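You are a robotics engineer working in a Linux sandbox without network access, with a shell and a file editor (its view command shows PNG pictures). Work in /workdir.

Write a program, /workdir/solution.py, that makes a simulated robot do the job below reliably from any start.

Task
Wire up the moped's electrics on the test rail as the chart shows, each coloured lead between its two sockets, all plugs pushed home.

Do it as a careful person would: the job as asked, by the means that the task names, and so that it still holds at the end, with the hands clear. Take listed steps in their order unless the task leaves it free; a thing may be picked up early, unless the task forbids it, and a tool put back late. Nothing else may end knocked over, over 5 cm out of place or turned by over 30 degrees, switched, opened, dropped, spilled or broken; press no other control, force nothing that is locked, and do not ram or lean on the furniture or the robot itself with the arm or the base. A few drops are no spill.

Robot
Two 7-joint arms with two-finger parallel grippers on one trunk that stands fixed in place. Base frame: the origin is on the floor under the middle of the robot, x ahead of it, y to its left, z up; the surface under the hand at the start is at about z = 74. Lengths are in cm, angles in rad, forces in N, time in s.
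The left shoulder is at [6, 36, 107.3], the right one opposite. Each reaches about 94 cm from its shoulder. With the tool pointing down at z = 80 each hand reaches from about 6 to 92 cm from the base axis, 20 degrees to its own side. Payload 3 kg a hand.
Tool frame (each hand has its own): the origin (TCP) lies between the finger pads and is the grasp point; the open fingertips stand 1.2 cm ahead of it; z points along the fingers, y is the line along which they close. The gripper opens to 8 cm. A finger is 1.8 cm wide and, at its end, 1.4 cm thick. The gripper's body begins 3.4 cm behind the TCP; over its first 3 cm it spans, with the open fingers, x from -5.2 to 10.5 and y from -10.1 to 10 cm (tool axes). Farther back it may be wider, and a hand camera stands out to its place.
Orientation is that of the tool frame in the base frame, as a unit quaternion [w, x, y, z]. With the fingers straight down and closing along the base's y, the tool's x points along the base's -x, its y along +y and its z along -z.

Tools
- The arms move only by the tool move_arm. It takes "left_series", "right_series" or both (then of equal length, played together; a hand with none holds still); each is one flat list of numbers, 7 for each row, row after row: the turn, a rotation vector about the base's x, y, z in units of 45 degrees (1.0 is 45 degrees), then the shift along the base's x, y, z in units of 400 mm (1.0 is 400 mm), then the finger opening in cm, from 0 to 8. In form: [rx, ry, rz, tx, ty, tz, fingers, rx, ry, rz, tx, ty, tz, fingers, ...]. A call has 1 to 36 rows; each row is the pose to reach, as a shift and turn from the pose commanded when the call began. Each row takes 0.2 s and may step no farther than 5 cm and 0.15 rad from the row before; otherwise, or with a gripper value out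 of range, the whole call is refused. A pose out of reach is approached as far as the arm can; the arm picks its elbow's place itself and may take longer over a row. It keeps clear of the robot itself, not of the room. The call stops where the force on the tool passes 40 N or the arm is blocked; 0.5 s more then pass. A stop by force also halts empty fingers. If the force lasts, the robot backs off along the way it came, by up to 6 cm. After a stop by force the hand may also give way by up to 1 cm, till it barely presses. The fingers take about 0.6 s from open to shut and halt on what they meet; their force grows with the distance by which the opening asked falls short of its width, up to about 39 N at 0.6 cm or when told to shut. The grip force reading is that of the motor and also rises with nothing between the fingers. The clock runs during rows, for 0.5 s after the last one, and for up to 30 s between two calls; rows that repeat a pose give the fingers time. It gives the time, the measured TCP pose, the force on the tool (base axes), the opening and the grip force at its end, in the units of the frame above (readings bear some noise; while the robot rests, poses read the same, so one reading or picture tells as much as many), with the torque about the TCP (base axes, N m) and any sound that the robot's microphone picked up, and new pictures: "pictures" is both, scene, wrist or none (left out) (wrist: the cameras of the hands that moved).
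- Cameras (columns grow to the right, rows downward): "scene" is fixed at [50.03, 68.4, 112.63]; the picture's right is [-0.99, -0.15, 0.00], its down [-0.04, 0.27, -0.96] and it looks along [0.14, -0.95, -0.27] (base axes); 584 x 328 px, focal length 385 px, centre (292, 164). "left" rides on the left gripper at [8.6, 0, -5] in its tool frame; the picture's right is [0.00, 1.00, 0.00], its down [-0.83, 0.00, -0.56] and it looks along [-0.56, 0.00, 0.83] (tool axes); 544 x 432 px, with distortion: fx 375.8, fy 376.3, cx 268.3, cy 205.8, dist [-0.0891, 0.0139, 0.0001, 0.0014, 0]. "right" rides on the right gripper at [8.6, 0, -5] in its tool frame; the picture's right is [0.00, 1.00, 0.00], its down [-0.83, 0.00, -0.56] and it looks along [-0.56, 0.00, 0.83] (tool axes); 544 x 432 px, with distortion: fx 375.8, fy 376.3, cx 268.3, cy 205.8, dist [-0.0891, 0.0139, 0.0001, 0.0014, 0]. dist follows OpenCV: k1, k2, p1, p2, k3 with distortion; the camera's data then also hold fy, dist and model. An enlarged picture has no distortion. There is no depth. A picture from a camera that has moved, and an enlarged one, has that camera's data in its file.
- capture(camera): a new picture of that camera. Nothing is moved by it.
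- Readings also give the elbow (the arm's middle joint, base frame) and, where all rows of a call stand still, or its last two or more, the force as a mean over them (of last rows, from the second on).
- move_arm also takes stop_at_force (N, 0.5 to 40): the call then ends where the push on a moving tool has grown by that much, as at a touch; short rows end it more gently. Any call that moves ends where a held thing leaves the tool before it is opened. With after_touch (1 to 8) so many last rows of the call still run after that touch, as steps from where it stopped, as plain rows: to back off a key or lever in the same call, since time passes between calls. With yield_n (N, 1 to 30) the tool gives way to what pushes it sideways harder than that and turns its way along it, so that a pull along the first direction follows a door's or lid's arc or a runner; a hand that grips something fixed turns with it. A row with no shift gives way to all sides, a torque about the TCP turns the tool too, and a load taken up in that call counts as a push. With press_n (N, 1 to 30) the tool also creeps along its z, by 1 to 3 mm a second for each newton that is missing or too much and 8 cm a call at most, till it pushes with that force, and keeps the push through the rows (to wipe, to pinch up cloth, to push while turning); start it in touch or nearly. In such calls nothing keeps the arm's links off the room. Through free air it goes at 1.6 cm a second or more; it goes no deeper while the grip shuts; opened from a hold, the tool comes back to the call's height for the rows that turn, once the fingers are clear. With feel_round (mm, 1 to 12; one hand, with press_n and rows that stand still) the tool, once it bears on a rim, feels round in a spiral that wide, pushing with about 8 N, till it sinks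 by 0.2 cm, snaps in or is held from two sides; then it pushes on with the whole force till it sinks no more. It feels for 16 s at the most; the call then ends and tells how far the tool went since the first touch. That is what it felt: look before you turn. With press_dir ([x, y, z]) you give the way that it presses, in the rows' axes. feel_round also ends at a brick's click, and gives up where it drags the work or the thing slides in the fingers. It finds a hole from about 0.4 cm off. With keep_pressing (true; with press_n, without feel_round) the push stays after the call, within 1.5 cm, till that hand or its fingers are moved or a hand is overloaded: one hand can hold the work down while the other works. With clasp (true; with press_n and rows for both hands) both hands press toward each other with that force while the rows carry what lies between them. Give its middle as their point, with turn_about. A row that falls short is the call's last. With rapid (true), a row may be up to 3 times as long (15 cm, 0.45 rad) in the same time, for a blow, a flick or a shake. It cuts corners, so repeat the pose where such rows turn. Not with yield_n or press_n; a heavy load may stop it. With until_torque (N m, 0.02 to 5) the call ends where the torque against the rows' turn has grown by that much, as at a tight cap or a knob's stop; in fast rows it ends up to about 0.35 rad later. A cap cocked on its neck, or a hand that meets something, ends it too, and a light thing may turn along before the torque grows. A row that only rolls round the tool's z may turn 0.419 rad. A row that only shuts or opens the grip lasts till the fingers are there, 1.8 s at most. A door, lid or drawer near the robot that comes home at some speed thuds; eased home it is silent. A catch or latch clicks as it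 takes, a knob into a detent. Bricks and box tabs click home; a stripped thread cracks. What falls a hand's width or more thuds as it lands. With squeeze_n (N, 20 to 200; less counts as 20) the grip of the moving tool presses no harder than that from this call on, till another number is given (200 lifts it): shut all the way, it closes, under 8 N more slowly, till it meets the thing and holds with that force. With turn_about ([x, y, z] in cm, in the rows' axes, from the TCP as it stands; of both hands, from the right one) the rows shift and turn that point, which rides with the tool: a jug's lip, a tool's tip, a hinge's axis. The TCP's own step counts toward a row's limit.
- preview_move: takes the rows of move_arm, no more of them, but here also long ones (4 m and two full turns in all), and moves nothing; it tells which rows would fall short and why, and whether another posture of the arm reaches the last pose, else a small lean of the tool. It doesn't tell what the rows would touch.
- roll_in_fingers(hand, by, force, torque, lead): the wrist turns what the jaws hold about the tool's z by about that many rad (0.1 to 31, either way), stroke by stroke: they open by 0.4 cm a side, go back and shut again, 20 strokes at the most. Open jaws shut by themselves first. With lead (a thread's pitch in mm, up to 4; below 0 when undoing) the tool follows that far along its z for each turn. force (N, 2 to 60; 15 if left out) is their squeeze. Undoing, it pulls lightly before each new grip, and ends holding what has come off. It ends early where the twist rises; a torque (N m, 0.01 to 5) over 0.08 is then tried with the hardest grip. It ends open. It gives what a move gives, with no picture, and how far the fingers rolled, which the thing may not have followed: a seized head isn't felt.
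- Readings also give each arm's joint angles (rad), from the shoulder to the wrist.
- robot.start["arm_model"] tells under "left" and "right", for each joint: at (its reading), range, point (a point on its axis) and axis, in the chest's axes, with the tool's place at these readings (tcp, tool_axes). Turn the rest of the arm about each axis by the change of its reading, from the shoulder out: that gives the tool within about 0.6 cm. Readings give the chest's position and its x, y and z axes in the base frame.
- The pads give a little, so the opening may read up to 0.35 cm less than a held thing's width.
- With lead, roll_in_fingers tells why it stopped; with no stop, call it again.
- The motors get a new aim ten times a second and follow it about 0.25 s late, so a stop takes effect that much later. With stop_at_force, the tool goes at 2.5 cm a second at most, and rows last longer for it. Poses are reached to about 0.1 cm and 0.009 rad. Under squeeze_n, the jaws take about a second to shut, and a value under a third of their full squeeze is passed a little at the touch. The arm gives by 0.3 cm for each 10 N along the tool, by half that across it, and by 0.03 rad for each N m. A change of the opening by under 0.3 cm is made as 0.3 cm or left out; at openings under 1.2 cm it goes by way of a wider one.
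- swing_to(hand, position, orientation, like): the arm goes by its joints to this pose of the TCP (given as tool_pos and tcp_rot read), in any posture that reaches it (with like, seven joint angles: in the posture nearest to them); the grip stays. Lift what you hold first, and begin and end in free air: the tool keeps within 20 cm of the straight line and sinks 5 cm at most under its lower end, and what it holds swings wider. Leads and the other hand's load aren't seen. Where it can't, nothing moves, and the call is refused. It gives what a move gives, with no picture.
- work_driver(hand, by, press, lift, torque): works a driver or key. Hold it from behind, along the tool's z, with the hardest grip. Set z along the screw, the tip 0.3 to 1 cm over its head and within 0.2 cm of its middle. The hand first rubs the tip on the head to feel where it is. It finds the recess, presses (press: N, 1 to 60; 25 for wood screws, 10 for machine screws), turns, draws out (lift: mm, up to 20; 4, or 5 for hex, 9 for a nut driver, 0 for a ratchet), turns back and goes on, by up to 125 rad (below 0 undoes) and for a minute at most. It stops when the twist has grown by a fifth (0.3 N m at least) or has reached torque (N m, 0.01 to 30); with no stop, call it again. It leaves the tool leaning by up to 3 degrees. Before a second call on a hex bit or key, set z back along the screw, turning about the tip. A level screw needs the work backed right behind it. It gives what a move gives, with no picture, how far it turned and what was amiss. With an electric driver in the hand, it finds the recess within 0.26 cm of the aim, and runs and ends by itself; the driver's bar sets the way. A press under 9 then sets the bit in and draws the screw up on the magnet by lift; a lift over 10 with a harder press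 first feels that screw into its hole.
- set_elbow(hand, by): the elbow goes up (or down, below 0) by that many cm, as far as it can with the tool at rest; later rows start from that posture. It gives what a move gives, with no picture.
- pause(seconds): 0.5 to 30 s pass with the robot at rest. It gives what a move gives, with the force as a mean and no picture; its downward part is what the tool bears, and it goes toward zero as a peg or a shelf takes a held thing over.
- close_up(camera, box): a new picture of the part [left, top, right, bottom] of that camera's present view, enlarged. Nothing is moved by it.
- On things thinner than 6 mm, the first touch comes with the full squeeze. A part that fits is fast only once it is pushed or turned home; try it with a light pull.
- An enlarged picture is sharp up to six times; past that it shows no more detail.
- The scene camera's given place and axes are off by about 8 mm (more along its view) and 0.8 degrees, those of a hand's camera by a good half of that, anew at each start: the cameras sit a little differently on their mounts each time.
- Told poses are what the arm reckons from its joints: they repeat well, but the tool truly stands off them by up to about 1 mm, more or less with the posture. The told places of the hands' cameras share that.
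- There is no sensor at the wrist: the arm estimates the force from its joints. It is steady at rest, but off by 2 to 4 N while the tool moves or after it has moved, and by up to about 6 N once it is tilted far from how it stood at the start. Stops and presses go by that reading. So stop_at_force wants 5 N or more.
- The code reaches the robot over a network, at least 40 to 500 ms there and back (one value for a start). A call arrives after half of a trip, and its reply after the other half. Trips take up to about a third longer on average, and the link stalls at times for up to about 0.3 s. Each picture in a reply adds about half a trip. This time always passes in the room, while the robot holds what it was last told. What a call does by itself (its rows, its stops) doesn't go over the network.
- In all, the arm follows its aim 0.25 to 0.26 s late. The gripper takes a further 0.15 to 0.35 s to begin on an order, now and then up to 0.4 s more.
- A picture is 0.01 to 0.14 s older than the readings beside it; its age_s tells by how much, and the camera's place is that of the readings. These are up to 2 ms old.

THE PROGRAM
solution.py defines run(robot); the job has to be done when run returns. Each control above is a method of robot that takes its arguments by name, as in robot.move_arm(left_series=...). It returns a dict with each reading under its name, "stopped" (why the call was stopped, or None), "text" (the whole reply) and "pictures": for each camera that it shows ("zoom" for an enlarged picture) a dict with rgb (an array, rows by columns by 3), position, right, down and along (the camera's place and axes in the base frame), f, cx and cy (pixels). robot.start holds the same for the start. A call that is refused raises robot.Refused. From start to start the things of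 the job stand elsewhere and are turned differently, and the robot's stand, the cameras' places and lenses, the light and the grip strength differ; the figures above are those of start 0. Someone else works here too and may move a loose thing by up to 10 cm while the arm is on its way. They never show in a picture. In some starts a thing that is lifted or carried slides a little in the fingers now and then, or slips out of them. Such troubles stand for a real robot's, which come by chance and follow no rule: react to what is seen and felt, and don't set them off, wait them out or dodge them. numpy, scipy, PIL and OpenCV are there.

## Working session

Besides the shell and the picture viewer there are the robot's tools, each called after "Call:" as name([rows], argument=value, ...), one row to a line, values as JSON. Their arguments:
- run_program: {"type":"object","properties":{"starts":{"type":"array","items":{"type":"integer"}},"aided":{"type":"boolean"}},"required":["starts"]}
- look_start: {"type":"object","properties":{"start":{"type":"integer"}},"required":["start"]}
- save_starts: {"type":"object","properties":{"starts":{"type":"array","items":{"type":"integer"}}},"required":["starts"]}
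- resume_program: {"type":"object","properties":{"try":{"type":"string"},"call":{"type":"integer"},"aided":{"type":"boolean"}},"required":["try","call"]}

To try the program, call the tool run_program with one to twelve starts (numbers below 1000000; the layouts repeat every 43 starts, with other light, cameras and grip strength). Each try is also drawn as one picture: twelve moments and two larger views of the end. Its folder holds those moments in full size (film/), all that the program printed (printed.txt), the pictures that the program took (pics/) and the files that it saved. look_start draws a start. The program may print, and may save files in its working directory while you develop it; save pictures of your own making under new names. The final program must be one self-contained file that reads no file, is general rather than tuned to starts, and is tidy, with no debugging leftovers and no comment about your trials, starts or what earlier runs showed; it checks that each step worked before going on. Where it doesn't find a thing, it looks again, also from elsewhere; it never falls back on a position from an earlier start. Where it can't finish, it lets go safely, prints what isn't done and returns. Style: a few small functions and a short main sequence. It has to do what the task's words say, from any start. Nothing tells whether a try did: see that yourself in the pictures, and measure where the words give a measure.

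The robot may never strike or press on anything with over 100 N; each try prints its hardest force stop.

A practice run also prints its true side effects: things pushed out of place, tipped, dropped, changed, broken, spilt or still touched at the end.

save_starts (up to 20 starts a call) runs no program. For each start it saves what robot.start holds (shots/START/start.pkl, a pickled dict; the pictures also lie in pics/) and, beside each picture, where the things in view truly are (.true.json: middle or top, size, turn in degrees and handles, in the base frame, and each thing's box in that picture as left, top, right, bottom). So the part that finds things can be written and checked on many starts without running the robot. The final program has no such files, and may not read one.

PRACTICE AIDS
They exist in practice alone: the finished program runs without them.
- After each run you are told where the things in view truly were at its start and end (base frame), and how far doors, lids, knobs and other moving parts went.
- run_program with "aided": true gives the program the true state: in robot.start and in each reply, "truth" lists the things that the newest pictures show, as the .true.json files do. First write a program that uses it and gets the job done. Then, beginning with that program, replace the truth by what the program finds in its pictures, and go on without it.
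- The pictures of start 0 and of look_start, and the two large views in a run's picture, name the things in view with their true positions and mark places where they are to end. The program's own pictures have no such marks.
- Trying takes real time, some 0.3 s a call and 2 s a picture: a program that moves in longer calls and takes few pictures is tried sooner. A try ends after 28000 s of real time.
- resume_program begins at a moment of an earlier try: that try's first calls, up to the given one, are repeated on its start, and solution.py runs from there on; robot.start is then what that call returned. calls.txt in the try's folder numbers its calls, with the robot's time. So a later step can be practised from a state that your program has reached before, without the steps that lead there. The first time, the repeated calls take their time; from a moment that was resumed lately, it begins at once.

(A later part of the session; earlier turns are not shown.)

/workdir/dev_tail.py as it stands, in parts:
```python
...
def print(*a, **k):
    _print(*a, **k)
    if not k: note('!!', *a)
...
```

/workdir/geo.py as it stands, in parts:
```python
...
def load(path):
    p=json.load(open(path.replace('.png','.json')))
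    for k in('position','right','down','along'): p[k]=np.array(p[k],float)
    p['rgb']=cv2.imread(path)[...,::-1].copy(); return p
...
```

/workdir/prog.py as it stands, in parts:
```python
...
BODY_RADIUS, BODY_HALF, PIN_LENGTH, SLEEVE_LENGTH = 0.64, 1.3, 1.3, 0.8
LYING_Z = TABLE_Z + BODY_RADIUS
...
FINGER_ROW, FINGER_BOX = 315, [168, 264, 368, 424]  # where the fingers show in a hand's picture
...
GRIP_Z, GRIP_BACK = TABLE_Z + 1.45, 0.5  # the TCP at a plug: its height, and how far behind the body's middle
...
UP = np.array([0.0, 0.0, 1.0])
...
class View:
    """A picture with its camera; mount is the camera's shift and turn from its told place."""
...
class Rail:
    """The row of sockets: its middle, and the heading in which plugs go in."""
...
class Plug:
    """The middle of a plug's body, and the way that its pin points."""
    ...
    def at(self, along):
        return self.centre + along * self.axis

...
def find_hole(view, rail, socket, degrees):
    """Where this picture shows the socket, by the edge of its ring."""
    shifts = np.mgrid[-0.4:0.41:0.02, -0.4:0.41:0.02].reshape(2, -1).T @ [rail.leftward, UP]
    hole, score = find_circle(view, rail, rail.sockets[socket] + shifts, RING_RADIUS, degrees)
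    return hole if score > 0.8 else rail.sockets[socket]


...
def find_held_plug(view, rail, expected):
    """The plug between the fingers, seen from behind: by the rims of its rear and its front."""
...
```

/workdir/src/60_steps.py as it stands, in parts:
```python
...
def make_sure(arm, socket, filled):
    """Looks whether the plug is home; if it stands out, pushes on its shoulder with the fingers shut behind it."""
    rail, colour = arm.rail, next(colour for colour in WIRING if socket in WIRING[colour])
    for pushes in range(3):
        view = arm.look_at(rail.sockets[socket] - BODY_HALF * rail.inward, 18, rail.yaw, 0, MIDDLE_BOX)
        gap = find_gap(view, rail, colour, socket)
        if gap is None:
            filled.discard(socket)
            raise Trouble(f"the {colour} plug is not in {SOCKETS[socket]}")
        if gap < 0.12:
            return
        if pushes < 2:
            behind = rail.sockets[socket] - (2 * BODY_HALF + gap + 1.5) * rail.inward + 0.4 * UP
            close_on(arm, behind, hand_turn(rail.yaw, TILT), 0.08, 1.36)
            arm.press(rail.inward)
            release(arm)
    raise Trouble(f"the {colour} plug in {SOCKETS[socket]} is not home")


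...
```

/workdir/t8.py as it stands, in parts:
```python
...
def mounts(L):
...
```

View /workdir/tmp/a.png

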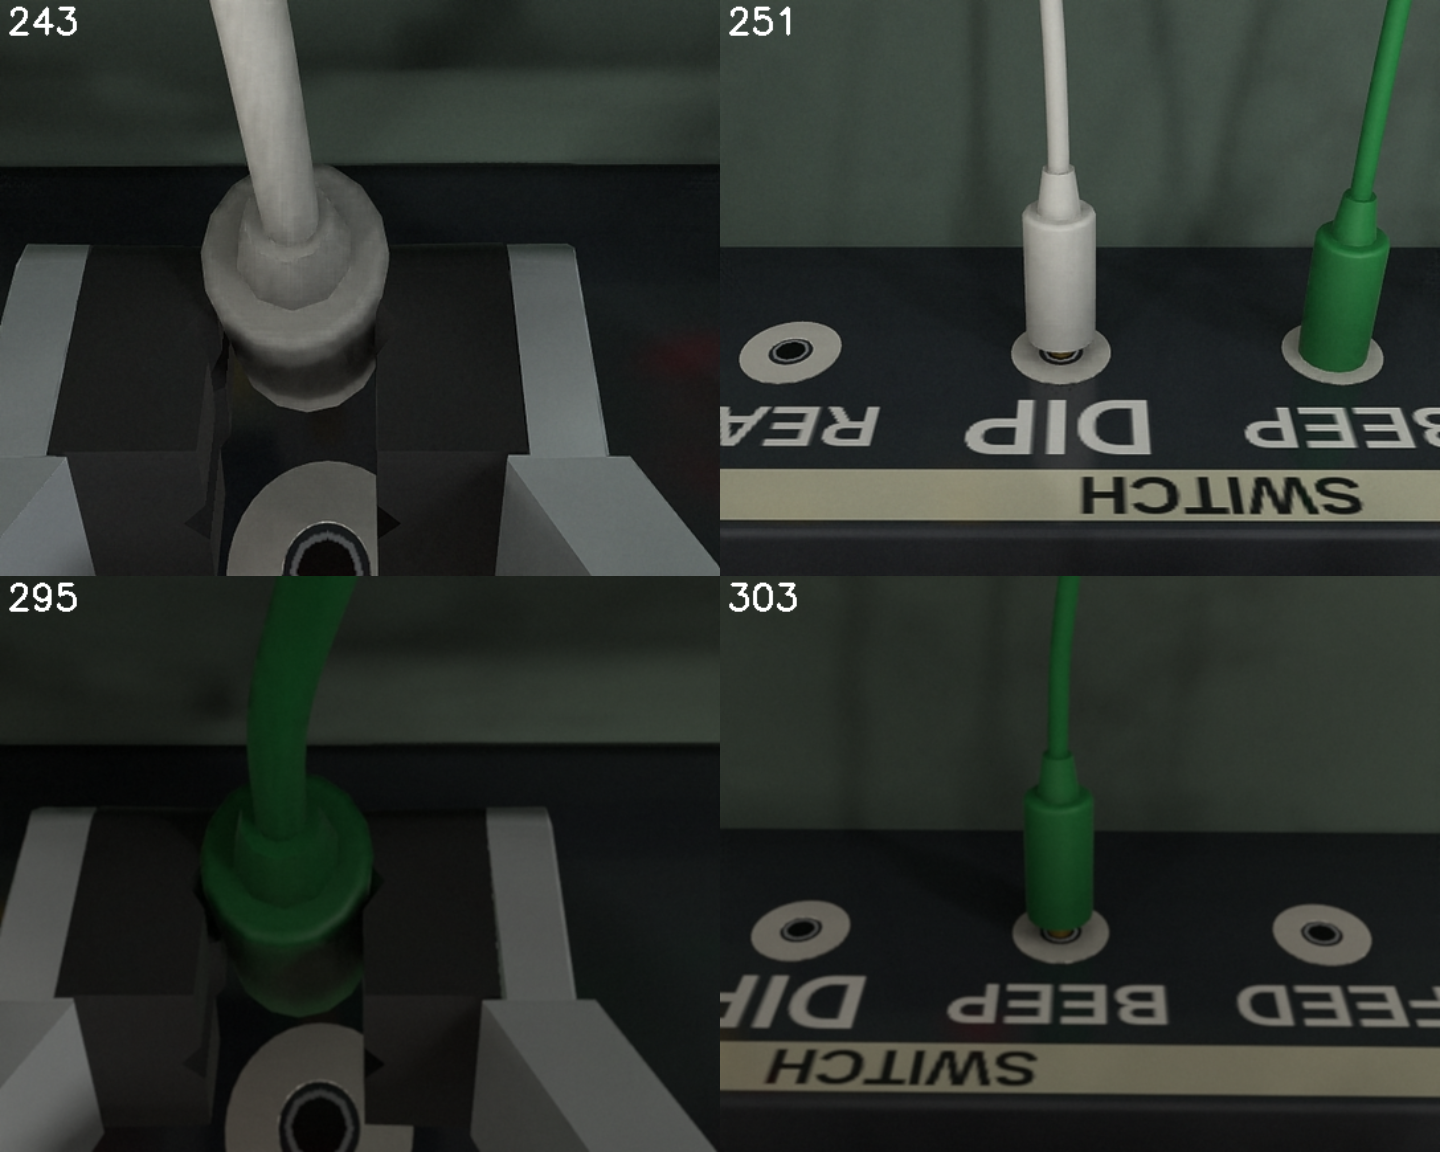

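```bash
cd /workdir && grep -E "find_gap|press" runs/012_start0/notes.txt | awk '{print $3,$4,$5,$6,$7}' | tr '\n' ';' | cut -c1-3000; echo; echo; grep -E "find_gap|press" runs/012_start2/notes.txt | awk '{print $3,$4,$5,$6,$7}' | sed 's/find_gap//;s/press moved//' | tr '\n' ';' | cut -c1-4000
```

```text
press moved 1.09 snap False,True;find_gap -> 0.04 5 ;press moved 0.40 snap False,True;find_gap -> 0.02 3 ;press moved 0.48 snap False,True;find_gap -> 0.02 1 ;press moved 0.54 snap False,True;find_gap -> 0.00 0 ;press moved 1.08 snap False,True;find_gap -> 0.00 2 ;press moved 0.46 snap False,True;find_gap -> 0.02 4 ;press moved 0.08 snap False,False;find_gap -> 0.46 6 ;press moved 0.00 snap False,False;find_gap -> 0.44 6 ;press moved 0.01 snap False,False;find_gap -> 0.40 6 ;press moved 0.40 snap False,True;find_gap -> -0.02 8 ;press moved 0.33 snap False,True;find_gap -> 0.00 9 ;press moved 1.09 snap False,True;find_gap -> 0.00 7 ;find_gap -> 0.00 0 ;find_gap -> 0.02 1 ;find_gap -> 0.00 2 ;find_gap -> 0.02 3 ;find_gap -> 0.02 4 ;find_gap -> 0.02 5 ;find_gap -> 0.44 6 ;press moved 0.01 snap False,False;find_gap -> 0.44 6 ;press moved 0.01 snap False,False;find_gap -> 0.44 6 ;find_gap -> 0.00 7 ;find_gap -> 0.02 8 ;find_gap -> 0.00 9 ;find_gap -> 0.02 0 ;find_gap -> 0.02 1 ;find_gap -> 0.00 2 ;find_gap -> 0.02 3 ;find_gap -> 0.02 4 ;find_gap -> 0.00 5 ;find_gap -> 0.44 6 ;press moved 0.01 snap False,False;find_gap -> 0.42 6 ;press moved 0.01 snap False,False;find_gap -> 0.44 6 ;find_gap -> 0.00 7 ;find_gap -> 0.02 8 ;find_gap -> 0.00 9 ;find_gap -> 0.02 0 ;find_gap -> 0.02 1 ;find_gap -> 0.00 2 ;find_gap -> 0.02 3 ;find_gap -> 0.04 4 ;find_gap -> 0.02 5 ;find_gap -> 0.42 6 ;press moved 0.02 snap False,False;find_gap -> 0.42 6 ;press moved 0.16 snap False,False;find_gap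 -> 0.26 6 ;find_gap -> -0.02 7 ;find_gap -> 0.00 8 ;find_gap -> -0.02 9 ;find_gap -> 0.00 0 ;find_gap -> 0.02 1 ;find_gap -> 0.00 2 ;find_gap -> 0.02 3 ;find_gap -> 0.02 4 ;find_gap -> 0.02 5 ;find_gap -> 0.26 6 ;press moved 0.20 snap False,True;find_gap -> -0.02 6 ;find_gap -> 0.00 7 ;find_gap -> 0.00 8 ;find_gap -> 0.00 9 ;


 1.13 snap False,True; -> 0.02 1 ; 0.54 snap False,True; -> 0.00 0 ; 0.98 snap False,False; -> 0.54 5 ; 0.02 snap False,False; -> 0.52 5 ; 0.02 snap False,False; -> 0.52 5 ; 0.46 snap False,True; -> -0.02 6 ; 0.54 snap False,True; -> 0.00 8 ; 0.50 snap False,True; -> -0.02 2 ; 0.44 snap False,True; -> -0.02 4 ; 1.12 snap False,True; -> 0.00 9 ; 0.44 snap False,True; -> 0.02 7 ; 0.71 snap False,True; -> 0.00 3 ; -> 0.02 0 ; -> 0.04 1 ; -> 0.00 2 ; -> 0.00 3 ; -> 0.00 4 ; -> 0.50 5 ; 0.02 snap False,False; -> 0.50 5 ; 0.02 snap False,False; -> 0.52 5 ; -> -0.02 6 ; -> 0.02 7 ; -> 0.00 8 ; -> 0.00 9 ; -> 0.02 0 ; -> 0.02 1 ; -> 0.02 2 ; -> 0.00 3 ; -> -0.02 4 ; -> 0.52 5 ; 0.03 snap False,False; -> 0.48 5 ; 0.01 snap False,False; -> 0.48 5 ; -> -0.02 6 ; -> 0.02 7 ; -> 0.02 8 ; -> -0.02 9 ; -> 0.02 0 ; -> 0.02 1 ; -> 0.00 2 ; -> 0.00 3 ; -> -0.02 4 ; -> 0.48 5 ; 0.00 snap False,False; -> 0.48 5 ; 0.04 snap False,False; -> 0.46 5 ; -> -0.04 6 ; -> 0.02 7 ; -> 0.00 8 ; -> 0.00 9 ; -> 0.02 0 ; -> 0.00 1 ; -> 0.00 2 ; -> 0.02 3 ; -> 0.00 4 ; -> 0.46 5 ; 0.01 snap False,False; -> 0.46 5 ; 0.02 snap False,False; -> 0.48 5 ; -> -0.04 6 ; -> 0.02 7 ; -> -0.02 8 ; -> 0.00 9 ; -> 0.02 0 ; -> 0.02 1 ; -> 0.02 2 ; -> 0.02 3 ; -> -0.02 4 ; -> 0.48 5 ; 0.02 snap False,False; -> 0.46 5 ; 0.01 snap False,False; -> 0.46 5 ; -> -0.04 6 ; -> 0.02 7 ; -> 0.00 8 ; -> 0.00 9 ; -> 0.02 0 ; -> 0.02 1 ; -> 0.02 2 ; -> 0.00 3 ; -> -0.02 4 ; -> 0.46 5 ; 0.03 snap False,False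; -> 0.46 5 ; 0.04 snap False,False; -> 0.44 5 ; -> -0.04 6 ; -> 0.02 7 ; -> 0.00 8 ; -> 0.00 9 ; -> 0.02 0 ; -> 0.02 1 ; -> 0.02 2 ; -> 0.02 3 ; -> -0.02 4 ; -> 0.44 5 ; 0.00 snap False,False; -> 0.44 5 ; 0.04 snap False,False; -> 0.40 5 ; -> -0.04 6 ; -> 0.02 7 ; -> -0.02 8 ; -> 0.00 9 ; -> 0.02 0 ; -> 0.02 1 ; -> 0.00 2 ; -> 0.02 3 ; -> -0.02 4 ; -> 0.40 5 ; 0.05 snap False,False; -> 0.38 5 ; 0.05 snap False,False; -> 0.36 5 ; -> -0.04 6 ; -> 0.02 7 ; -> 0.00 8 ; -> 0.00 9 ; -> 0.00 0 ; -> 0.02 1 ; -> 0.00 2 ; -> 0.02 3 ; -> -0.02 4 ; -> 0.36 5 ; 0.03 snap False,False; -> 0.32 5 ; 0.05 snap False,False; -> 0.30 5 ; -> -0.06 6 ; -> 0.02 7 ; -> -0.02 8 ; -> -0.02 9 ; -> 0.00 0 ; -> 0.04 1 ; -> 0.00 2 ; -> 0.00 3 ; -> -0.02 4 ; -> 0.30 5 ; 0.03 snap False,False; -> 0.30 5 ; 0.05 snap False,False; -> 0.26 5 ; -> -0.04 6 ; -> 0.02 7 ; -> 0.00 8 ; -> 0.00 9 ; -> 0.00 0 ; -> 0.02 1 ; -> 0.00 2 ; -> 0.00 3 ; -> -0.02 4 ; -> 0.28 5 ; 0.00 snap False,False; -> 0.24 5 ; 0.03 snap False,False; -> 0.22 5 ; -> -0.04 6 ; -> 0.02 7 ; -> -0.02 8 ; -> 0.00 9 ; -> 0.00 0 ; -> 0.02 1 ; -> 0.00 2 ; -> 0.00 3 ; -> 0.00 4 ; -> 0.22 5 ; 0.01 snap False,False; -> 0.20 5 ; 0.02 snap False,False; -> 0.22 5 ; -> -0.06 6 ; -> 0.00 7 ; -> -0.02 8 ; -> 0.00 9 ; -> 0.00 0 ; -> 0.02 1 ; -> 0.00 2 ; -> 0.02 3 ; -> 0.00 4 ; -> 0.22 5 ; 0.12 snap False,True; -> 0.06 5 ; -> -0.04 6 ; -> 0.02 7 ; -> -0.02 8 ; -> 0.00 9 ;
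```

```bash
cd /workdir && python3 - <<'E'
import pickle,numpy as np,glob
np.set_printoptions(precision=2,suppress=True,linewidth=200)
for d in sorted(glob.glob('runs/01[0-2]*')):
    try: L=pickle.load(open(d+'/log.pkl','rb'))
    except Exception as e: print(d,e); continue
    print(d)
    for i,(n,k,r) in enumerate(L):
        if n=='move_arm' and 'press_n' in k:
            s='left' if 'left_series' in k else 'right'
            if r[s+'_grip_width']<0.9: continue
            n0,k0,r0=L[i-1]; rr=L[i-2][2]
            p0=np.array(rr[s+'_tool_pos']); p1=np.array(r0[s+'_tool_pos']); p2=np.array(r[s+'_tool_pos'])
            print('  ',i,s[0],'y%.1f'%p0[1],'z%.2f'%p0[2],'guard',p1-p0,'STOP' if r0['stopped'] else '    ','snap' if 'snap' in r0['text'] else '    ','press',p2-p0,np.array(r[s+'_force']),'snap' if 'snap' in r['text'] else '','STOP' if r['stopped'] else '',r[s+'_grip_force'])
E
```

```text
runs/010_start0
   49 l y8.2 z78.76 guard [ 1.   -0.01 -0.02] STOP      press [ 1.46  0.   -0.03] [-25.4   4.9   4.5] snap  38.9
   76 l y13.4 z78.81 guard [ 1.09 -0.05  0.  ] STOP      press [ 1.52 -0.04 -0.01] [-28.9   4.3   5.5] snap  39.0
   103 r y-17.7 z78.74 guard [ 1.15 -0.02 -0.03] STOP      press [ 1.66 -0.03  0.02] [-27.1  -5.9   5.5] snap  38.8
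   154 r y-28.2 z78.74 guard [1.12 0.04 0.05] STOP      press [1.48 0.03 0.05] [-27.1  -3.7   7.3] snap  38.5
   181 r y3.0 z79.08 guard [ 0.57  0.03 -0.02] STOP      press [ 1.68  0.08 -0.02] [-26.5 -11.2   5.7] snap  39.1
runs/010_start11
   49 l y33.2 z78.87 guard [ 1.07  0.06 -0.06] STOP      press [ 1.58  0.06 -0.02] [-30.5   1.7   3.8] snap  31.1
   76 l y28.0 z78.93 guard [ 1.14  0.07 -0.16] STOP      press [ 1.67  0.05 -0.14] [-26.8   1.6   3.6] snap  30.7
   103 r y2.2 z78.96 guard [ 1.17  0.01 -0.09] STOP      press [ 1.6   0.03 -0.08] [-26.1 -10.6   7. ] snap  31.2
   130 r y-8.2 z78.86 guard [1.15 0.04 0.  ] STOP      press [1.63 0.   0.03] [-27.7  -6.3   8.2] snap  31.6
   157 l y22.8 z78.87 guard [ 1.31  0.08 -0.05] STOP      press [ 1.72  0.06 -0.05] [-28.3   1.6   5.4] snap  31.0
   184 l y12.5 z78.91 guard [ 1.11  0.03 -0.11]           press [ 1.65  0.03 -0.11] [-28.9   5.1   5.6] snap  31.4
   211 r y-13.4 z78.95 guard [ 1.07  0.08 -0.09] STOP      press [ 1.64  0.07 -0.08] [-29.2  -4.8   9.4] snap  31.1
   265 l y7.3 z79.08 guard [ 1.34  0.03 -0.04] STOP      press [ 1.71  0.01 -0.04] [-26.    6.8   3.2] snap  31.0
   292 l y17.7 z78.67 guard [ 1.03  0.64 -0.05] STOP      press [ 2.2   0.9  -0.14] [-26.9  16.3   3.8]   31.0
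runs/010_start4
   49 l y18.3 z78.89 guard [ 1.18 -0.04 -0.12] STOP      press [ 1.88 -0.04 -0.05] [-26.1   4.7   7.9] snap  31.2
   76 l y23.4 z78.88 guard [ 1.19  0.02 -0.05] STOP      press [ 1.69 -0.02 -0.08] [-25.8   2.6   5.5] snap  31.3
   103 r y-7.6 z78.79 guard [ 0.67 -0.09  0.03] STOP      press [ 1.81 -0.14  0.06] [-25.9  -8.4   8.8] snap  31.1
   130 r y-18.0 z78.81 guard [ 0.43 -0.12  0.  ] STOP      press [ 1.57 -0.16 -0.04] [-26.2  -6.6   9.6] snap  30.8
runs/011_start11
runs/011_start4
   51 l y18.2 z78.85 guard [ 1.42  0.   -0.07] STOP      press [ 2.25  0.03 -0.09] [-26.2   3.2   5.9] snap  31.1
   84 l y23.5 z78.86 guard [ 1.42 -0.06 -0.05] STOP      press [ 1.92 -0.07 -0.05] [-29.3   3.1   7.9] snap  30.6
   143 r y-7.8 z78.76 guard [ 0.64 -0.02  0.  ] STOP      press [ 2.19  0.05 -0.05] [-23.7  -4.9   9.6] snap  30.3
   171 r y-18.2 z78.81 guard [1.46 0.09 0.01]           press [ 2.17  0.07 -0.04] [-26.8  -4.    7. ] snap  30.6
   268 l y-2.6 z78.81 guard [ 1.6   0.03 -0.02]           press [ 2.2  -0.01  0.09] [-27.4   5.2   5.7] snap  30.8
   297 l y7.9 z78.75 guard [ 1.2  -0.06  0.  ] STOP      press [ 1.69 -0.05  0.03] [-31.9   3.7   7.3] snap  31.2
   325 l y13.0 z78.70 guard [ 1.14 -0.03  0.03] STOP      press [ 1.88 -0.02  0.05] [-27.8   2.2   6.9] snap  30.6
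   354 r y2.6 z78.86 guard [ 1.37  0.03 -0.07] STOP      press [ 1.77  0.03 -0.04] [-27.9  -6.5   7.8] snap  31.2
   383 r y-23.4 z78.83 guard [ 1.46 -0.01 -0.02] STOP      press [ 2.09  0.   -0.07] [-29.3  -1.5   5. ] snap  30.8
   411 r y-13.0 z78.76 guard [1.26 0.01 0.01] STOP      press [ 1.87  0.   -0.04] [ 0.1 -0.7  3.1] snap STOP 31.0
runs/012_start0
   72 r y-12.5 z78.73 guard [ 0.65 -0.02  0.06] STOP      press [ 1.75 -0.02  0.08] [-27.1  -4.8   6.9] snap  39.2
   101 l y-2.2 z78.68 guard [ 1.49 -0.02  0.01]           press [ 1.9  -0.02  0.07] [-25.9   7.1   4.7] snap  39.4
   130 l y8.2 z78.92 guard [ 1.39  0.03 -0.09] STOP      press [ 1.88  0.01 -0.06] [-30.4   6.    7.1] snap  38.8
   159 l y13.5 z78.88 guard [ 1.52 -0.07 -0.05]           press [ 2.06 -0.07 -0.04] [-27.    3.5   5.5] snap  39.0
   188 r y3.0 z78.85 guard [ 0.85 -0.03 -0.03] STOP      press [ 1.94 -0.01 -0.02] [-27.8 -10.1   4.8] snap  38.9
   217 r y-7.3 z78.77 guard [ 1.27  0.01 -0.03] STOP      press [ 1.74  0.01 -0.01] [-25.4  -7.6   5.1] snap  38.8
   246 r y-17.8 z78.98 guard [ 1.28  0.03 -0.05] STOP      press [ 1.36  0.01 -0.01] [-28.8  -2.4   3.8]   39.1
   295 r y-28.2 z78.80 guard [1.37 0.07 0.  ] STOP      press [ 1.78  0.07 -0.05] [-31.9   0.    5.8] snap  39.1
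   413 r y-33.4 z78.84 guard [ 1.57  0.01 -0.01]           press [ 1.91  0.04 -0.02] [-29.4   2.3   1.1] snap  39.2
   442 r y-23.0 z78.81 guard [0.77 0.08 0.02] STOP      press [1.86 0.05 0.02] [-24.4  -1.6   2.6] snap  38.6
runs/012_start11
   51 l y33.3 z78.80 guard [ 0.84  0.02 -0.04] STOP      press [1.99 0.01 0.02] [-28.4   1.    6. ] snap  31.4
   80 l y28.1 z78.90 guard [ 1.33  0.05 -0.09] STOP      press [ 1.87  0.03 -0.1 ] [-28.2  -0.6   6.9] snap  30.7
   140 r y2.2 z78.83 guard [1.49 0.04 0.07]           press [2.08 0.02 0.05] [-25.2  -5.    7.5] snap  31.4
   169 r y-8.2 z78.90 guard [ 1.38  0.06 -0.03] STOP      press [ 1.9   0.04 -0.06] [-28.4  -6.4  11.1] snap  31.4
   198 r y-13.4 z78.85 guard [ 1.28  0.02 -0.06] STOP      press [ 1.93  0.02 -0.05] [-25.7  -5.9  10.8] snap  31.3
   227 l y-3.1 z78.73 guard [ 0.63 -0.06  0.02] STOP      press [1.84 0.   0.04] [-27.5   7.2   6.7] snap  31.6
   256 l y7.4 z78.71 guard [ 1.43 -0.06  0.04] STOP      press [ 1.83 -0.06  0.07] [-26.9   4.4   4.7] snap  30.6
   285 l y17.8 z78.88 guard [ 0.95 -0.07  0.  ] STOP      press [ 2.03 -0.06  0.  ] [-27.8   4.3   4.1] snap  31.4
   314 l y22.8 z78.81 guard [ 1.46  0.14 -0.02] STOP      press [1.87 0.12 0.03] [-28.6   3.6   4.6] snap  31.0
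   343 l y12.5 z78.70 guard [ 0.74 -0.02  0.  ] STOP      press [ 1.85 -0.03  0.03] [-27.4   2.5   5.3] snap  31.2
runs/012_start2
   51 l y18.2 z78.85 guard [ 0.85  0.   -0.03] STOP      press [ 1.99  0.01 -0.04] [-27.5   6.5   5.7] snap  40.8
   80 l y23.5 z78.77 guard [ 1.4  -0.03  0.01] STOP      press [ 1.95 -0.06  0.03] [-29.    6.8   5.7] snap  40.6
   298 l y-2.6 z78.68 guard [0.63 0.01 0.05] STOP      press [ 1.61  0.01 -0.19] [-25.9  12.6   2. ]   41.1
   347 r y-7.8 z78.78 guard [1.37 0.01 0.  ]           press [1.84 0.01 0.03] [-28.4  -5.2   5.7] snap  41.3
   376 r y-18.2 z78.84 guard [1.43 0.01 0.01]           press [ 1.98  0.01 -0.03] [-26.2  -4.3   3.7] snap  40.7
   405 r y13.0 z78.83 guard [1.43 0.03 0.01] STOP      press [1.94 0.06 0.03] [-29.8  -9.2   3.9] snap  41.0
   434 r y2.6 z78.80 guard [1.5  0.05 0.03]           press [1.94 0.07 0.04] [-26.4  -5.    5.6] snap  41.2
   463 r y-23.4 z78.87 guard [ 0.74  0.05 -0.06] STOP      press [ 1.86  0.04 -0.03] [-29.2  -2.    7.4] snap  40.9
   492 r y-13.0 z78.79 guard [ 1.33 -0.02 -0.04] STOP      press [ 1.78 -0.01 -0.01] [-29.2  -2.2   6.6] snap  41.0
   543 l y7.8 z78.93 guard [ 1.65  0.02 -0.04]           press [ 2.36  0.02 -0.13] [-27.4   7.4   4. ] snap  41.0
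runs/012_start20
   71 l y18.2 z78.80 guard [ 0.62 -0.03 -0.01] STOP      press [ 1.76 -0.03  0.05] [-26.9   4.    6.7] snap  27.6
   100 l y23.4 z78.88 guard [ 0.64 -0.06 -0.01] STOP      press [ 1.76 -0.03 -0.02] [-27.8   3.9   4.8] snap  28.0
   150 l y-2.7 z78.89 guard [1.46 0.09 0.03] STOP      press [2.11 0.08 0.01] [-3.   3.4  3.1] snap STOP 28.0
   200 l y7.8 z78.71 guard [1.24 0.05 0.08] STOP      press [1.73 0.06 0.11] [-27.6   6.1   8.2] snap  27.9
   229 l y13.1 z78.91 guard [ 1.31 -0.09  0.03] STOP      press [ 1.75 -0.1   0.06] [-27.5   3.1   6.3] snap  28.6
   284 r y2.6 z78.77 guard [0.68 0.01 0.04] STOP      press [1.81 0.05 0.  ] [-26.3  -7.1   5.8] snap  28.1
   334 r y-7.9 z78.73 guard [1.11 0.12 0.03] STOP      press [1.61 0.14 0.05] [-25.3  -5.2   7.9] snap  27.7
   363 r y-18.2 z78.84 guard [0.77 0.05 0.03] STOP      press [ 1.6   0.05 -0.02] [-27.6  -2.1   4.9]   28.0
   470 r y-23.3 z78.80 guard [ 0.7  -0.04 -0.04] STOP      press [ 1.53 -0.03  0.  ] [-29.8  -3.    3.3]   28.2
   508 r y-13.0 z78.86 guard [ 0.7   0.06 -0.05] STOP      press [1.53 0.07 0.03] [-1.  -2.2 -2. ]  STOP 28.0
```

```bash
cd /workdir && cat t8.py; cat t13.py | head -50; sed -n 1,40p runs/012_start2/notes.txt
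```

```text
exec(''.join(open(f'src/{f}').read() for f in ['00_head.py','10_view.py','20_arm.py','30_rail.py','35_survey.py','40_plugs.py']))
import pickle,sys
from show import mont,lab
from scipy.ndimage import map_coordinates
np.set_printoptions(precision=2,suppress=True,linewidth=200)
def mounts(L):
    caps=[(k['camera'],r['pictures'][k['camera']]) for n,k,r in L if n=='capture']
    left=[p for c,p in caps if c=='left']; right=[p for c,p in caps if c=='right']
    pts=np.zeros((0,3)); v=View(left[0]); rail=rail_through(v.on_plane(find_rings(v),SOCKET_Z))
    if rail is None:
        for n,k,r in L[:8]:
            for p in r.get('pictures',{}).values():
                if n in('capture','close_up'):
                    v=View(p); pts=np.r_[pts,v.on_plane(find_rings(v),SOCKET_Z)]
        rail=rail_through(pts)
    return {'left':calibrate([View(p) for p in left[1:6]],rail),'right':calibrate([View(p) for p in right[:5]],rail)}
def edge_score(light, view, centres, plug, angles):
    spokes=np.cos(angles)[:,None]*plug.side+np.sin(angles)[:,None]*np.cross(plug.axis,plug.side)
    inner,outer=[map_coordinates(light,np.moveaxis(view.pixels(centres[:,None]+r*spokes)[...,::-1],-1,0),order=1,mode='nearest') for r in (BODY_RADIUS-0.04,BODY_RADIUS+0.04)]
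    return np.tanh((inner-outer)/0.4).mean(1)
def held(view,nom):
    light=np.log(cv2.GaussianBlur(view.rgb.astype(np.float32),(0,0),1.5).max(2)+5)
    sh=np.mgrid[-0.8:0.81:0.1,-0.3:0.31:0.02,-0.8:0.81:0.02].reshape(3,-1).T
    ray=nom.at(-BODY_HALF)-view.eye; ray/=np.linalg.norm(ray)
    rears=nom.at(-BODY_HALF)+sh@np.array([ray,nom.side,UP])
    s=edge_score(light,view,rears,nom,np.radians(np.r_[-60:21:10,160:241:10])); rear=rears[s.argmax()]
    pit=np.radians(np.arange(-12,30,0.25))
    fronts=rear+2*BODY_HALF*(np.outer(np.cos(pit),nom.axis)+np.outer(np.sin(pit),UP))
    t=edge_score(light,view,fronts,nom,np.radians(np.arange(50,131,10)))
    return Plug(nom.colour,(rear+fronts[t.argmax()])/2,nom.yaw,pit[t.argmax()],min(s.max(),t.max())),s.max(),t.max()
if __name__=='__main__':
  ims=[]
  for run in ['010_start0','010_start11','010_start4']:
    L=pickle.load(open(f'runs/{run}/log.pkl','rb')); M=mounts(L)
    P=[(i,k,r) for i,(n,k,r) in enumerate(L) if n=='close_up' and k['box']==[178,270,358,414]][::2]
    for i,k,r in P:
        side=k['camera']; rail,m=M[side]; v=View(r['pictures']['zoom'],m); tcp=np.array(L[i-1][2][side+'_tool_pos'])
        nom=Plug('x',tcp+GRIP_BACK*rail.inward-UP*(GRIP_Z+0.03-LYING_Z),rail.yaw)
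        p,s,t=held(v,nom)
        T=[np.array(q['centre']) for q in r.get('truth',[]) if 'plug' in q['name']]
        T=min(T,key=lambda c:np.linalg.norm(c-nom.centre)) if T else np.zeros(3)
        print(run,i,side,'shift',p.centre-nom.centre,'pitch %.1f'%np.degrees(p.pitch),'tip',p.at(2.6)-nom.at(2.6),'score %.2f %.2f'%(s,t),'truth',T-nom.at(0.25))
        im=lab(i,r['pictures']['zoom']); im=np.clip(im*1.8,0,255).astype(np.uint8)
        for q in v.pixels(np.r_[p.circle(-1.3,.65),p.circle(1.3,.65)[2:11]]): cv2.circle(im,tuple(q.round().astype(int)),2,(255,0,255),-1)
        ims.append(im[80:400,100:400])
  mont(ims,7,'tmp/a.png',0.8)
from prog import *
import pickle,t8
L=pickle.load(open('runs/011_start4/log.pkl','rb')); M=t8.mounts(L)
P=[(k['camera'],r['pictures']['zoom']) for n,k,r in L if n=='close_up' and k['box']==[188,142,348,270]]
for (side,p),k in zip(P,[1,0,6,8,5,3,2,4,9,7]):
    p=dict(p); s=160/272; p['rgb']=cv2.resize(p['rgb'],None,fx=s,fy=s,interpolation=cv2.INTER_AREA)
    for q in('f','cx','cy'): p[q]*=s
    if 'fy' in p: p['fy']*=s
    r=Rail(M[side][0].middle,M[side][0].yaw); v=View(p,M[side][1]); c=[c for c in WIRING if k in WIRING[c]][0]
    sh=np.mgrid[-0.4:0.41:0.02, -0.4:0.41:0.02].reshape(2,-1).T@[r.leftward,UP]; h,sc=find_circle(v,r,r.sockets[k]+sh,RING_RADIUS,np.arange(-10,191,10))
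    print(k,c,'%.2f'%find_gap(v,r,c,k),(h-r.sockets[k]).round(2),round(sc,2))
[36 41s] --- step 0 []
[36 41s] next_lead  -> (blue False) 
[36 41s] next_plug  -> (blue(64.7,21.4,-1d,p0.0,m0.90) 1) 
[36 41s] plan_grip  -> (-0.02 2.40) 
[44 54s] close_on  -> None w 1.17 dz 0.00
[49 61s] find_held_plug  -> blue(70.9,18.2,-0d,p0.5,m0.92) [ 0.29  0.   -0.1 ]
[53 68s] press moved 1.13 snap False,True
[53 68s] insert (left blue 1) -> None [-0.08  0.03  0.01] F[-8.4  4.3  1.5]
[57 74s] find_gap  -> 0.02 1
[65 83s] --- step 1 [1]
[65 83s] next_lead  -> (blue False) 
[65 83s] next_plug  -> (blue(65.9,27.0,32d,p0.0,m0.92) 0) 
[65 83s] plan_grip  -> (0.55 2.40) 
[73 96s] close_on  -> None w 1.17 dz 0.00
[78 103s] find_held_plug  -> blue(70.8,23.4,-0d,p0.0,m0.92) [ 0.19  0.01 -0.05]
[82 111s] press moved 0.54 snap False,True
[82 111s] insert (left blue 0) -> None [-0.07  0.02  0.  ] F[-9.5  4.8  1.4]
[86 116s] find_gap  -> 0.00 0
[94 126s] --- step 2 [0, 1]
[94 126s] next_lead  -> (yellow True) 
[94 126s] !! Setback: no free place to take the yellow lead by
[102 138s] --- step 3 [0, 1]
[102 138s] next_lead  -> (red True) 
[102 138s] plan_pinch  -> ([67.31 -5.22 75.2 ] 0.36 32.60) 
[110 153s] close_on  -> None w 0.59 dz 0.02
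[115 171s] set_down (right [62.19 -0.14 74.4 ] 75.20) -> None 
[123 179s] --- step 4 [0, 1]
[123 179s] next_lead  -> (red True) 
[123 179s] plan_pinch  -> ([ 52.2  -10.63  75.2 ] -1.47 20.15) 
[131 192s] close_on  -> None w 0.2 dz 0.03
[136 216s] set_down (right [31.13 -5.04 74.4 ] 75.20) -> None 
[144 225s] --- step 5 [0, 1]
[144 225s] next_lead  -> (white True) 
[144 225s] plan_pinch  -> ([ 51.98 -14.34  75.2 ] -0.38 12.95) 
[151 237s] !! Setback: the fingers came down on something
[161 253s] --- step 6 [0, 1]
[161 253s] next_lead  -> (yellow True) 
[161 253s] plan_pinch  -> ([ 46.78 -15.57  75.2 ] 1.43 22.70) 
[169 267s] close_on  -> None w 0.27 dz 0.04
[174 290s] set_down (right [ 62.33 -10.64  74.4 ] 75.20) -> None 
```

```bash
cd /workdir && cat > t14.py <<'E'
from prog import *
import pickle,t8,glob,sys
np.set_printoptions(precision=2,suppress=True,linewidth=200,sign=' ')
for d in sorted(glob.glob('runs/012*')):
    L=pickle.load(open(d+'/log.pkl','rb')); M=t8.mounts(L); print(d)
    for i,(n,k,r) in enumerate(L):
        if n=='close_up' and k['box']==FINGER_BOX and i+3<len(L) and 'press_n' in L[i+3][1]:
            s=k['camera']; rail=Rail(M[s][0].middle,M[s][0].yaw); v=View(r['pictures']['zoom'],M[s][1])
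            P=[np.array(L[i+j][2][s+'_tool_pos']) for j in(-1,1,2,3,4,5)]
            T=[np.array(L[i+j][2][s+'_torque']) for j in(-1,1,2,3,4,5)]
            F=[np.array(L[i+j][2][s+'_force']) for j in(-1,1,2,3,4,5)]
            Q=[Rotation.from_quat(np.roll(L[i+j][2][s+'_tcp_rot'],-1)) for j in(-1,1,2,3,4,5)]
            sock=int(np.abs(rail.sockets[:,1]-P[0][1]).argmin())
            e=Plug('x',P[0]+GRIP_BACK*rail.inward-(GRIP_Z-LYING_Z)*UP,rail.yaw)
            plug,hole=find_held_plug(v,rail,e),find_hole(v,rail,sock,np.arange(-125,-54,7))
            tipl=Q[0].inv().apply(plug.at(BODY_HALF+PIN_LENGTH)-P[0]); ax=Q[0].inv().apply(plug.axis)
            tips=[p+q.apply(tipl)-hole for p,q in zip(P,Q)]
            print(i,s[0],sock,'p%4.1f'%np.degrees(plug.pitch),'hole-model',(hole-rail.sockets[sock])[1:],'tip',tips[1][1:],tips[2],tips[3],'ang',np.degrees(Q[2].apply(ax)[1:]).round(1),'Frel',(F[4]-F[5])[1:].round(0),'' if 'snap' in L[i+3][2]['text'] else 'NOSNAP')
E
python3 t14.py
```

```text
runs/012_start0
69 r 5 p-0.7 hole-model [-0.04 -0.02] tip [ 0.   -0.04] [ 0.18 -0.02  0.02] [ 1.27 -0.02 -0.  ] ang [-0.5 -0.3] Frel [-2.  1.] 
98 l 3 p-0.5 hole-model [ 0.   -0.04] tip [-0.   -0.04] [ 1.02 -0.01 -0.03] [ 1.43 -0.01 -0.  ] ang [ 0.1 -0.3] Frel [ 1.  1.] 
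127 l 1 p-0.3 hole-model [ 0.   -0.04] tip [ 0.02  0.08] [ 0.97  0.05 -0.01] [ 1.45  0.03 -0.01] ang [ 0.1 -0.3] Frel [ 3.  2.] 
156 l 0 p 3.5 hole-model [ 0.02 -0.02] tip [ 0.07  0.02] [ 0.97  0.01 -0.05] [ 1.51  0.01 -0.06] ang [ 0.2 -0.1] Frel [ 2. -0.] 
185 r 2 p-0.5 hole-model [ 0.   -0.02] tip [ 0.02 -0.02] [ 0.37 -0.01 -0.05] [ 1.45  0.01 -0.08] ang [ 0.4 -0.4] Frel [-3.  2.] 
214 r 4 p 0.5 hole-model [-0.04 -0.02] tip [ 0.04 -0.01] [ 0.76  0.05 -0.04] [ 1.22  0.04 -0.06] ang [ 0.  -0.2] Frel [-1.  2.] 
243 r 6 p-1.5 hole-model [-0.08 -0.02] tip [ 0.03 -0.03] [ 0.72  0.06 -0.1 ] [ 0.79  0.04 -0.09] ang [ 0.1 -0.6] Frel [ 0.  1.] NOSNAP
292 r 8 p 1.5 hole-model [ 0.  0.] tip [-0.01 -0.02] [ 0.83  0.07 -0.03] [ 1.25  0.04 -0.07] ang [ 0.6 -0.6] Frel [ 1.  2.] 
410 r 9 p-0.3 hole-model [-0.06 -0.02] tip [-0.    0.06] [ 1.08  0.01  0.04] [ 1.41  0.03  0.01] ang [ 0.1 -0. ] Frel [ 2.  1.] 
439 r 7 p 0.3 hole-model [-0.02 -0.02] tip [-0.01 -0.01] [ 0.28  0.07  0.01] [ 1.36  0.03 -0.01] ang [ 0.1 -0.3] Frel [ 0.  0.] 
runs/012_start11
48 l 0 p 0.3 hole-model [-0.02 -0.06] tip [ 0.02  0.02] [ 0.36  0.04 -0.02] [ 1.5   0.04  0.  ] ang [-0.2 -0.3] Frel [ 2.  3.] 
77 l 1 p 0.3 hole-model [-0.02 -0.06] tip [-0.02  0.03] [ 0.86  0.03 -0.06] [ 1.39  0.01 -0.12] ang [-0.2 -0.3] Frel [ 2.  3.] 
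137 r 6 p 0.7 hole-model [ 0.02 -0.02] tip [-0.01 -0.06] [ 0.94  0.02 -0.  ] [ 1.52 -0.01 -0.04] ang [-0.2 -0.4] Frel [-0.  0.] 
166 r 8 p-0.3 hole-model [ 0.02 -0.04] tip [ 0.01  0.02] [ 0.87  0.03 -0.  ] [ 1.38  0.03 -0.06] ang [-0.6 -0.1] Frel [-1.  2.] 
195 r 9 p-0.7 hole-model [ 0.02 -0.06] tip [-0.01  0.05] [ 0.77  0.01 -0.01] [ 1.41 -0.   -0.04] ang [-0.1  0.3] Frel [-1.  2.] 
224 l 7 p-0.7 hole-model [-0.04 -0.06] tip [ 0.02 -0.07] [ 0.13 -0.04 -0.05] [ 1.34  0.01 -0.05] ang [-0.1 -0.3] Frel [ 4.  2.] 
253 l 5 p-0.5 hole-model [ 0.   -0.06] tip [ 0.04 -0.06] [ 0.92 -0.02 -0.02] [ 1.31 -0.02 -0.03] ang [-0.1 -0.2] Frel [ 1.  2.] 
282 l 3 p 0.3 hole-model [ 0.   -0.04] tip [ 0.07  0.01] [ 0.47 -0.    0.01] [ 1.54  0.01 -0.03] ang [-0.1  0.3] Frel [ 1.  1.] 
311 l 2 p-0.5 hole-model [ 0.   -0.02] tip [-0.09  0.01] [ 0.96  0.04 -0.02] [ 1.36  0.03 -0.01] ang [-0.3 -0.2] Frel [ 0.  2.] 
340 l 4 p-0.5 hole-model [ 0.  -0.1] tip [ 0.06 -0.03] [ 0.27  0.04 -0.03] [ 1.37  0.03 -0.05] ang [ 0.4 -0. ] Frel [ 0.  1.] 
runs/012_start2
48 l 1 p 0.5 hole-model [-0.02 -0.04] tip [ 0.04 -0.  ] [ 0.38  0.04 -0.03] [ 1.5   0.06 -0.09] ang [-0.1 -0.1] Frel [ 2.  3.] 
77 l 0 p 0.0 hole-model [ 0.   -0.04] tip [ 0.09 -0.02] [ 0.88  0.03 -0.02] [ 1.42  0.01 -0.03] ang [-0.5 -0.1] Frel [ 2.  2.] 
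295 l 5 p 1.3 hole-model [-0.08 -0.04] tip [ 0.03 -0.04] [ 0.16  0.05  0.01] [ 1.13  0.06 -0.26] ang [ 0.  -0.3] Frel [ 2. -1.] NOSNAP
344 r 6 p-0.7 hole-model [-0.02 -0.04] tip [-0.02 -0.03] [ 0.86 -0.02 -0.02] [ 1.32 -0.02 -0.02] ang [ 0.  -0.3] Frel [-2.  2.] 
373 r 8 p 0.3 hole-model [-0.04 -0.04] tip [ 0.01 -0.01] [ 0.95  0.02 -0.01] [ 1.52  0.01  0.02] ang [ 0.2 -0.4] Frel [-2.  0.] 
402 r 2 p-0.3 hole-model [-0.04  0.  ] tip [-0.06 -0.03] [ 0.91 -0.02 -0.02] [ 1.41  0.   -0.03] ang [ 0.4 -0.3] Frel [-1.  1.] 
431 r 4 p 0.3 hole-model [-0.02 -0.04] tip [-0.06 -0.03] [ 0.99 -0.01 -0.01] [ 1.43 -0.   -0.02] ang [ 0.1 -0.5] Frel [-1.  2.] 
460 r 9 p-0.3 hole-model [-0.04 -0.02] tip [-0.06  0.05] [ 0.3  -0.01 -0.01] [ 1.41 -0.01 -0.01] ang [-0.3 -0.2] Frel [-0.  2.] 
489 r 7 p-0.7 hole-model [-0.04 -0.02] tip [ 0.02  0.04] [ 0.8  0.   0. ] [ 1.24  0.01 -0.01] ang [ 0.1 -0. ] Frel [-1.  2.] 
540 l 3 p 2.0 hole-model [-0.04 -0.06] tip [-0.01  0.03] [ 1.19  0.01 -0.01] [ 1.89  0.01 -0.15] ang [-0.1  0.2] Frel [ 2.  0.] 
runs/012_start20
68 l 1 p-0.3 hole-model [-0.02 -0.04] tip [ 0.04  0.01] [ 0.15  0.01  0.02] [ 1.28  0.01  0.04] ang [ 0.1 -0. ] Frel [ 2.  3.] 
97 l 0 p-0.3 hole-model [-0.02  0.  ] tip [ 0.04  0.04] [ 0.17 -0.02  0.03] [ 1.28  0.01 -0.01] ang [ 0.  -0.4] Frel [ 0.  1.] 
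147 l 5 p 1.3 hole-model [-0.06 -0.04] tip [-0.08 -0.03] [ 0.93  0.01 -0.01] [ 1.58 -0.   -0.03] ang [-0.  -0.5] Frel [-0.  1.] 
197 l 3 p-0.5 hole-model [-0.02 -0.06] tip [-0.06 -0.07] [ 0.78 -0.   -0.  ] [ 1.26  0.02 -0.  ] ang [-0.4 -0.4] Frel [ 2.  3.] 
226 l 2 p 1.0 hole-model [ 0.  -0.1] tip [ 0.05 -0.03] [ 0.75 -0.04 -0.02] [ 1.18 -0.04 -0.02] ang [ 0.1 -0.4] Frel [ 1.  3.] 
281 r 4 p 0.3 hole-model [ 0.06 -0.06] tip [ 0.01 -0.02] [ 0.1   0.02  0.02] [ 1.22  0.06 -0.06] ang [-0.3 -0.3] Frel [-1.  2.] 
331 r 6 p-0.7 hole-model [ 0.04 -0.04] tip [-0.06 -0.  ] [ 0.57  0.06  0.03] [ 1.06  0.09  0.02] ang [-0.4  0.2] Frel [-1.  3.] 
360 r 8 p-0.3 hole-model [ 0.12  0.08] tip [-0.01 -0.04] [ 0.24  0.04 -0.02] [ 1.08  0.05 -0.03] ang [-0.2 -0. ] Frel [ 0.  2.] NOSNAP
467 r 9 p 0.0 hole-model [ 0.16  0.04] tip [ 0.07 -0.03] [ 0.23  0.03 -0.07] [ 1.07  0.05 -0.01] ang [-0.3 -0.1] Frel [ 0.  1.] NOSNAP
505 r 7 p 0.0 hole-model [ 0.14  0.04] tip [-0.05  0.02] [ 0.19  0.01 -0.03] [ 1.01  0.01  0.04] ang [-0.1 -0.1] Frel [-0.  1.] NOSNAP
```

```bash
cd /workdir && sed -n 240,250p runs/012_start0/calls.txt | cut -c1-200; sed -n 292,301p runs/012_start2/calls.txt | cut -c1-200; python3 - <<'E'
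import pickle,numpy as np,glob
for d in sorted(glob.glob('runs/012*')):
    L=pickle.load(open(d+'/log.pkl','rb'))
    o=[]
    for i,(n,k,r) in enumerate(L):
        if n=='move_arm' and 'press_n' in k:
            s='left' if 'left_series' in k else 'right'
            if r[s+'_grip_width']>0.9: o.append((i,L[i-2][2][s+'_grip_width'],r[s+'_grip_width']))
    print(d,o)
L=pickle.load(open('runs/010_start0/log.pkl','rb'))
print([r['truth'] for n,k,r in L if r.get('truth')][-1][:6])
E
```

```text
240 418.2 s move_arm
241 419.9 s move_arm
242 421.5 s move_arm
243 422.0 s close_up
244 424.2 s move_arm
245 426.7 s move_arm
246 429.5 s move_arm
247 430.5 s move_arm
248 432.3 s move_arm
249 436.3 s move_arm
250 437.7 s move_arm
292 531.0 s move_arm
293 532.8 s move_arm
294 534.3 s move_arm
295 534.4 s close_up
296 536.0 s move_arm
297 537.6 s move_arm
298 540.2 s move_arm
299 541.0 s move_arm
300 542.6 s move_arm
301 545.6 s move_arm
runs/012_start0 [(72, 1.16, 1.16), (101, 1.19, 1.19), (130, 1.16, 1.16), (159, 1.19, 1.19), (188, 1.16, 1.16), (217, 1.19, 1.19), (246, 1.12, 1.12), (295, 1.19, 1.19), (413, 1.16, 1.16), (442, 1.19, 1.19)]
runs/012_start11 [(51, 1.17, 1.17), (80, 1.18, 1.18), (140, 1.17, 1.17), (169, 1.18, 1.18), (198, 1.17, 1.17), (227, 1.18, 1.18), (256, 1.17, 1.17), (285, 1.18, 1.18), (314, 1.17, 1.17), (343, 1.18, 1.18)]
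runs/012_start2 [(51, 1.17, 1.17), (80, 1.17, 1.17), (298, 1.17, 1.13), (347, 1.17, 1.17), (376, 1.17, 1.17), (405, 1.17, 1.17), (434, 1.17, 1.17), (463, 1.17, 1.17), (492, 1.17, 1.17), (543, 1.17, 1.17)]
runs/012_start20 [(71, 1.16, 1.19), (100, 1.19, 1.19), (150, 1.16, 1.16), (200, 1.19, 1.19), (229, 1.16, 1.16), (284, 1.19, 1.19), (334, 1.19, 1.19), (363, 1.19, 1.19), (470, 1.16, 1.19), (508, 1.19, 1.19)]
[{'name': 'blue lead', 'centre': [62.9, 10.7, 76.1], 'corners': [[56.1, 12.2, 74.2], [56.6, 8.3, 74.7], [71.3, 8.2, 78.0], [71.3, 13.4, 78.0]], 'top_z': 78.0}, {'name': 'blue plug', 'centre': [73.4, 13.4, 78.0], 'size': [1.3, 1.3, 4.7], 'yaw': -90.0, 'tilt': 90, 'foot_top_z': [77.3, 78.7]}, {'name': 'blue plug', 'centre': [73.4, 8.2, 78.0], 'size': [1.3, 1.3, 4.7], 'yaw': -90.0, 'tilt': 90, 'foot_top_z': [77.3, 78.7]}, {'name': 'yellow lead', 'centre': [62.6, -7.3, 75.5], 'corners': [[57.7, -10.1, 74.6], [66.7, -20.0, 75.0], [71.3, 3.1, 77.9], [68.9, 2.5, 77.5]], 'top_z': 77.9}, {'name': 'yellow plug', 'centre': [73.4, 3.0, 78.0], 'size': [1.3, 1.3, 4.7], 'yaw': -90.0, 'tilt': 91, 'foot_top_z': [77.2, 78.7]}, {'name': 'yellow plug', 'centre': [68.5, -21.2, 74.8], 'size': [1.3, 1.3, 4.7], 'yaw': -125.0, 'tilt': 84, 'foot_top_z': [73.7, 75.8]}]
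```

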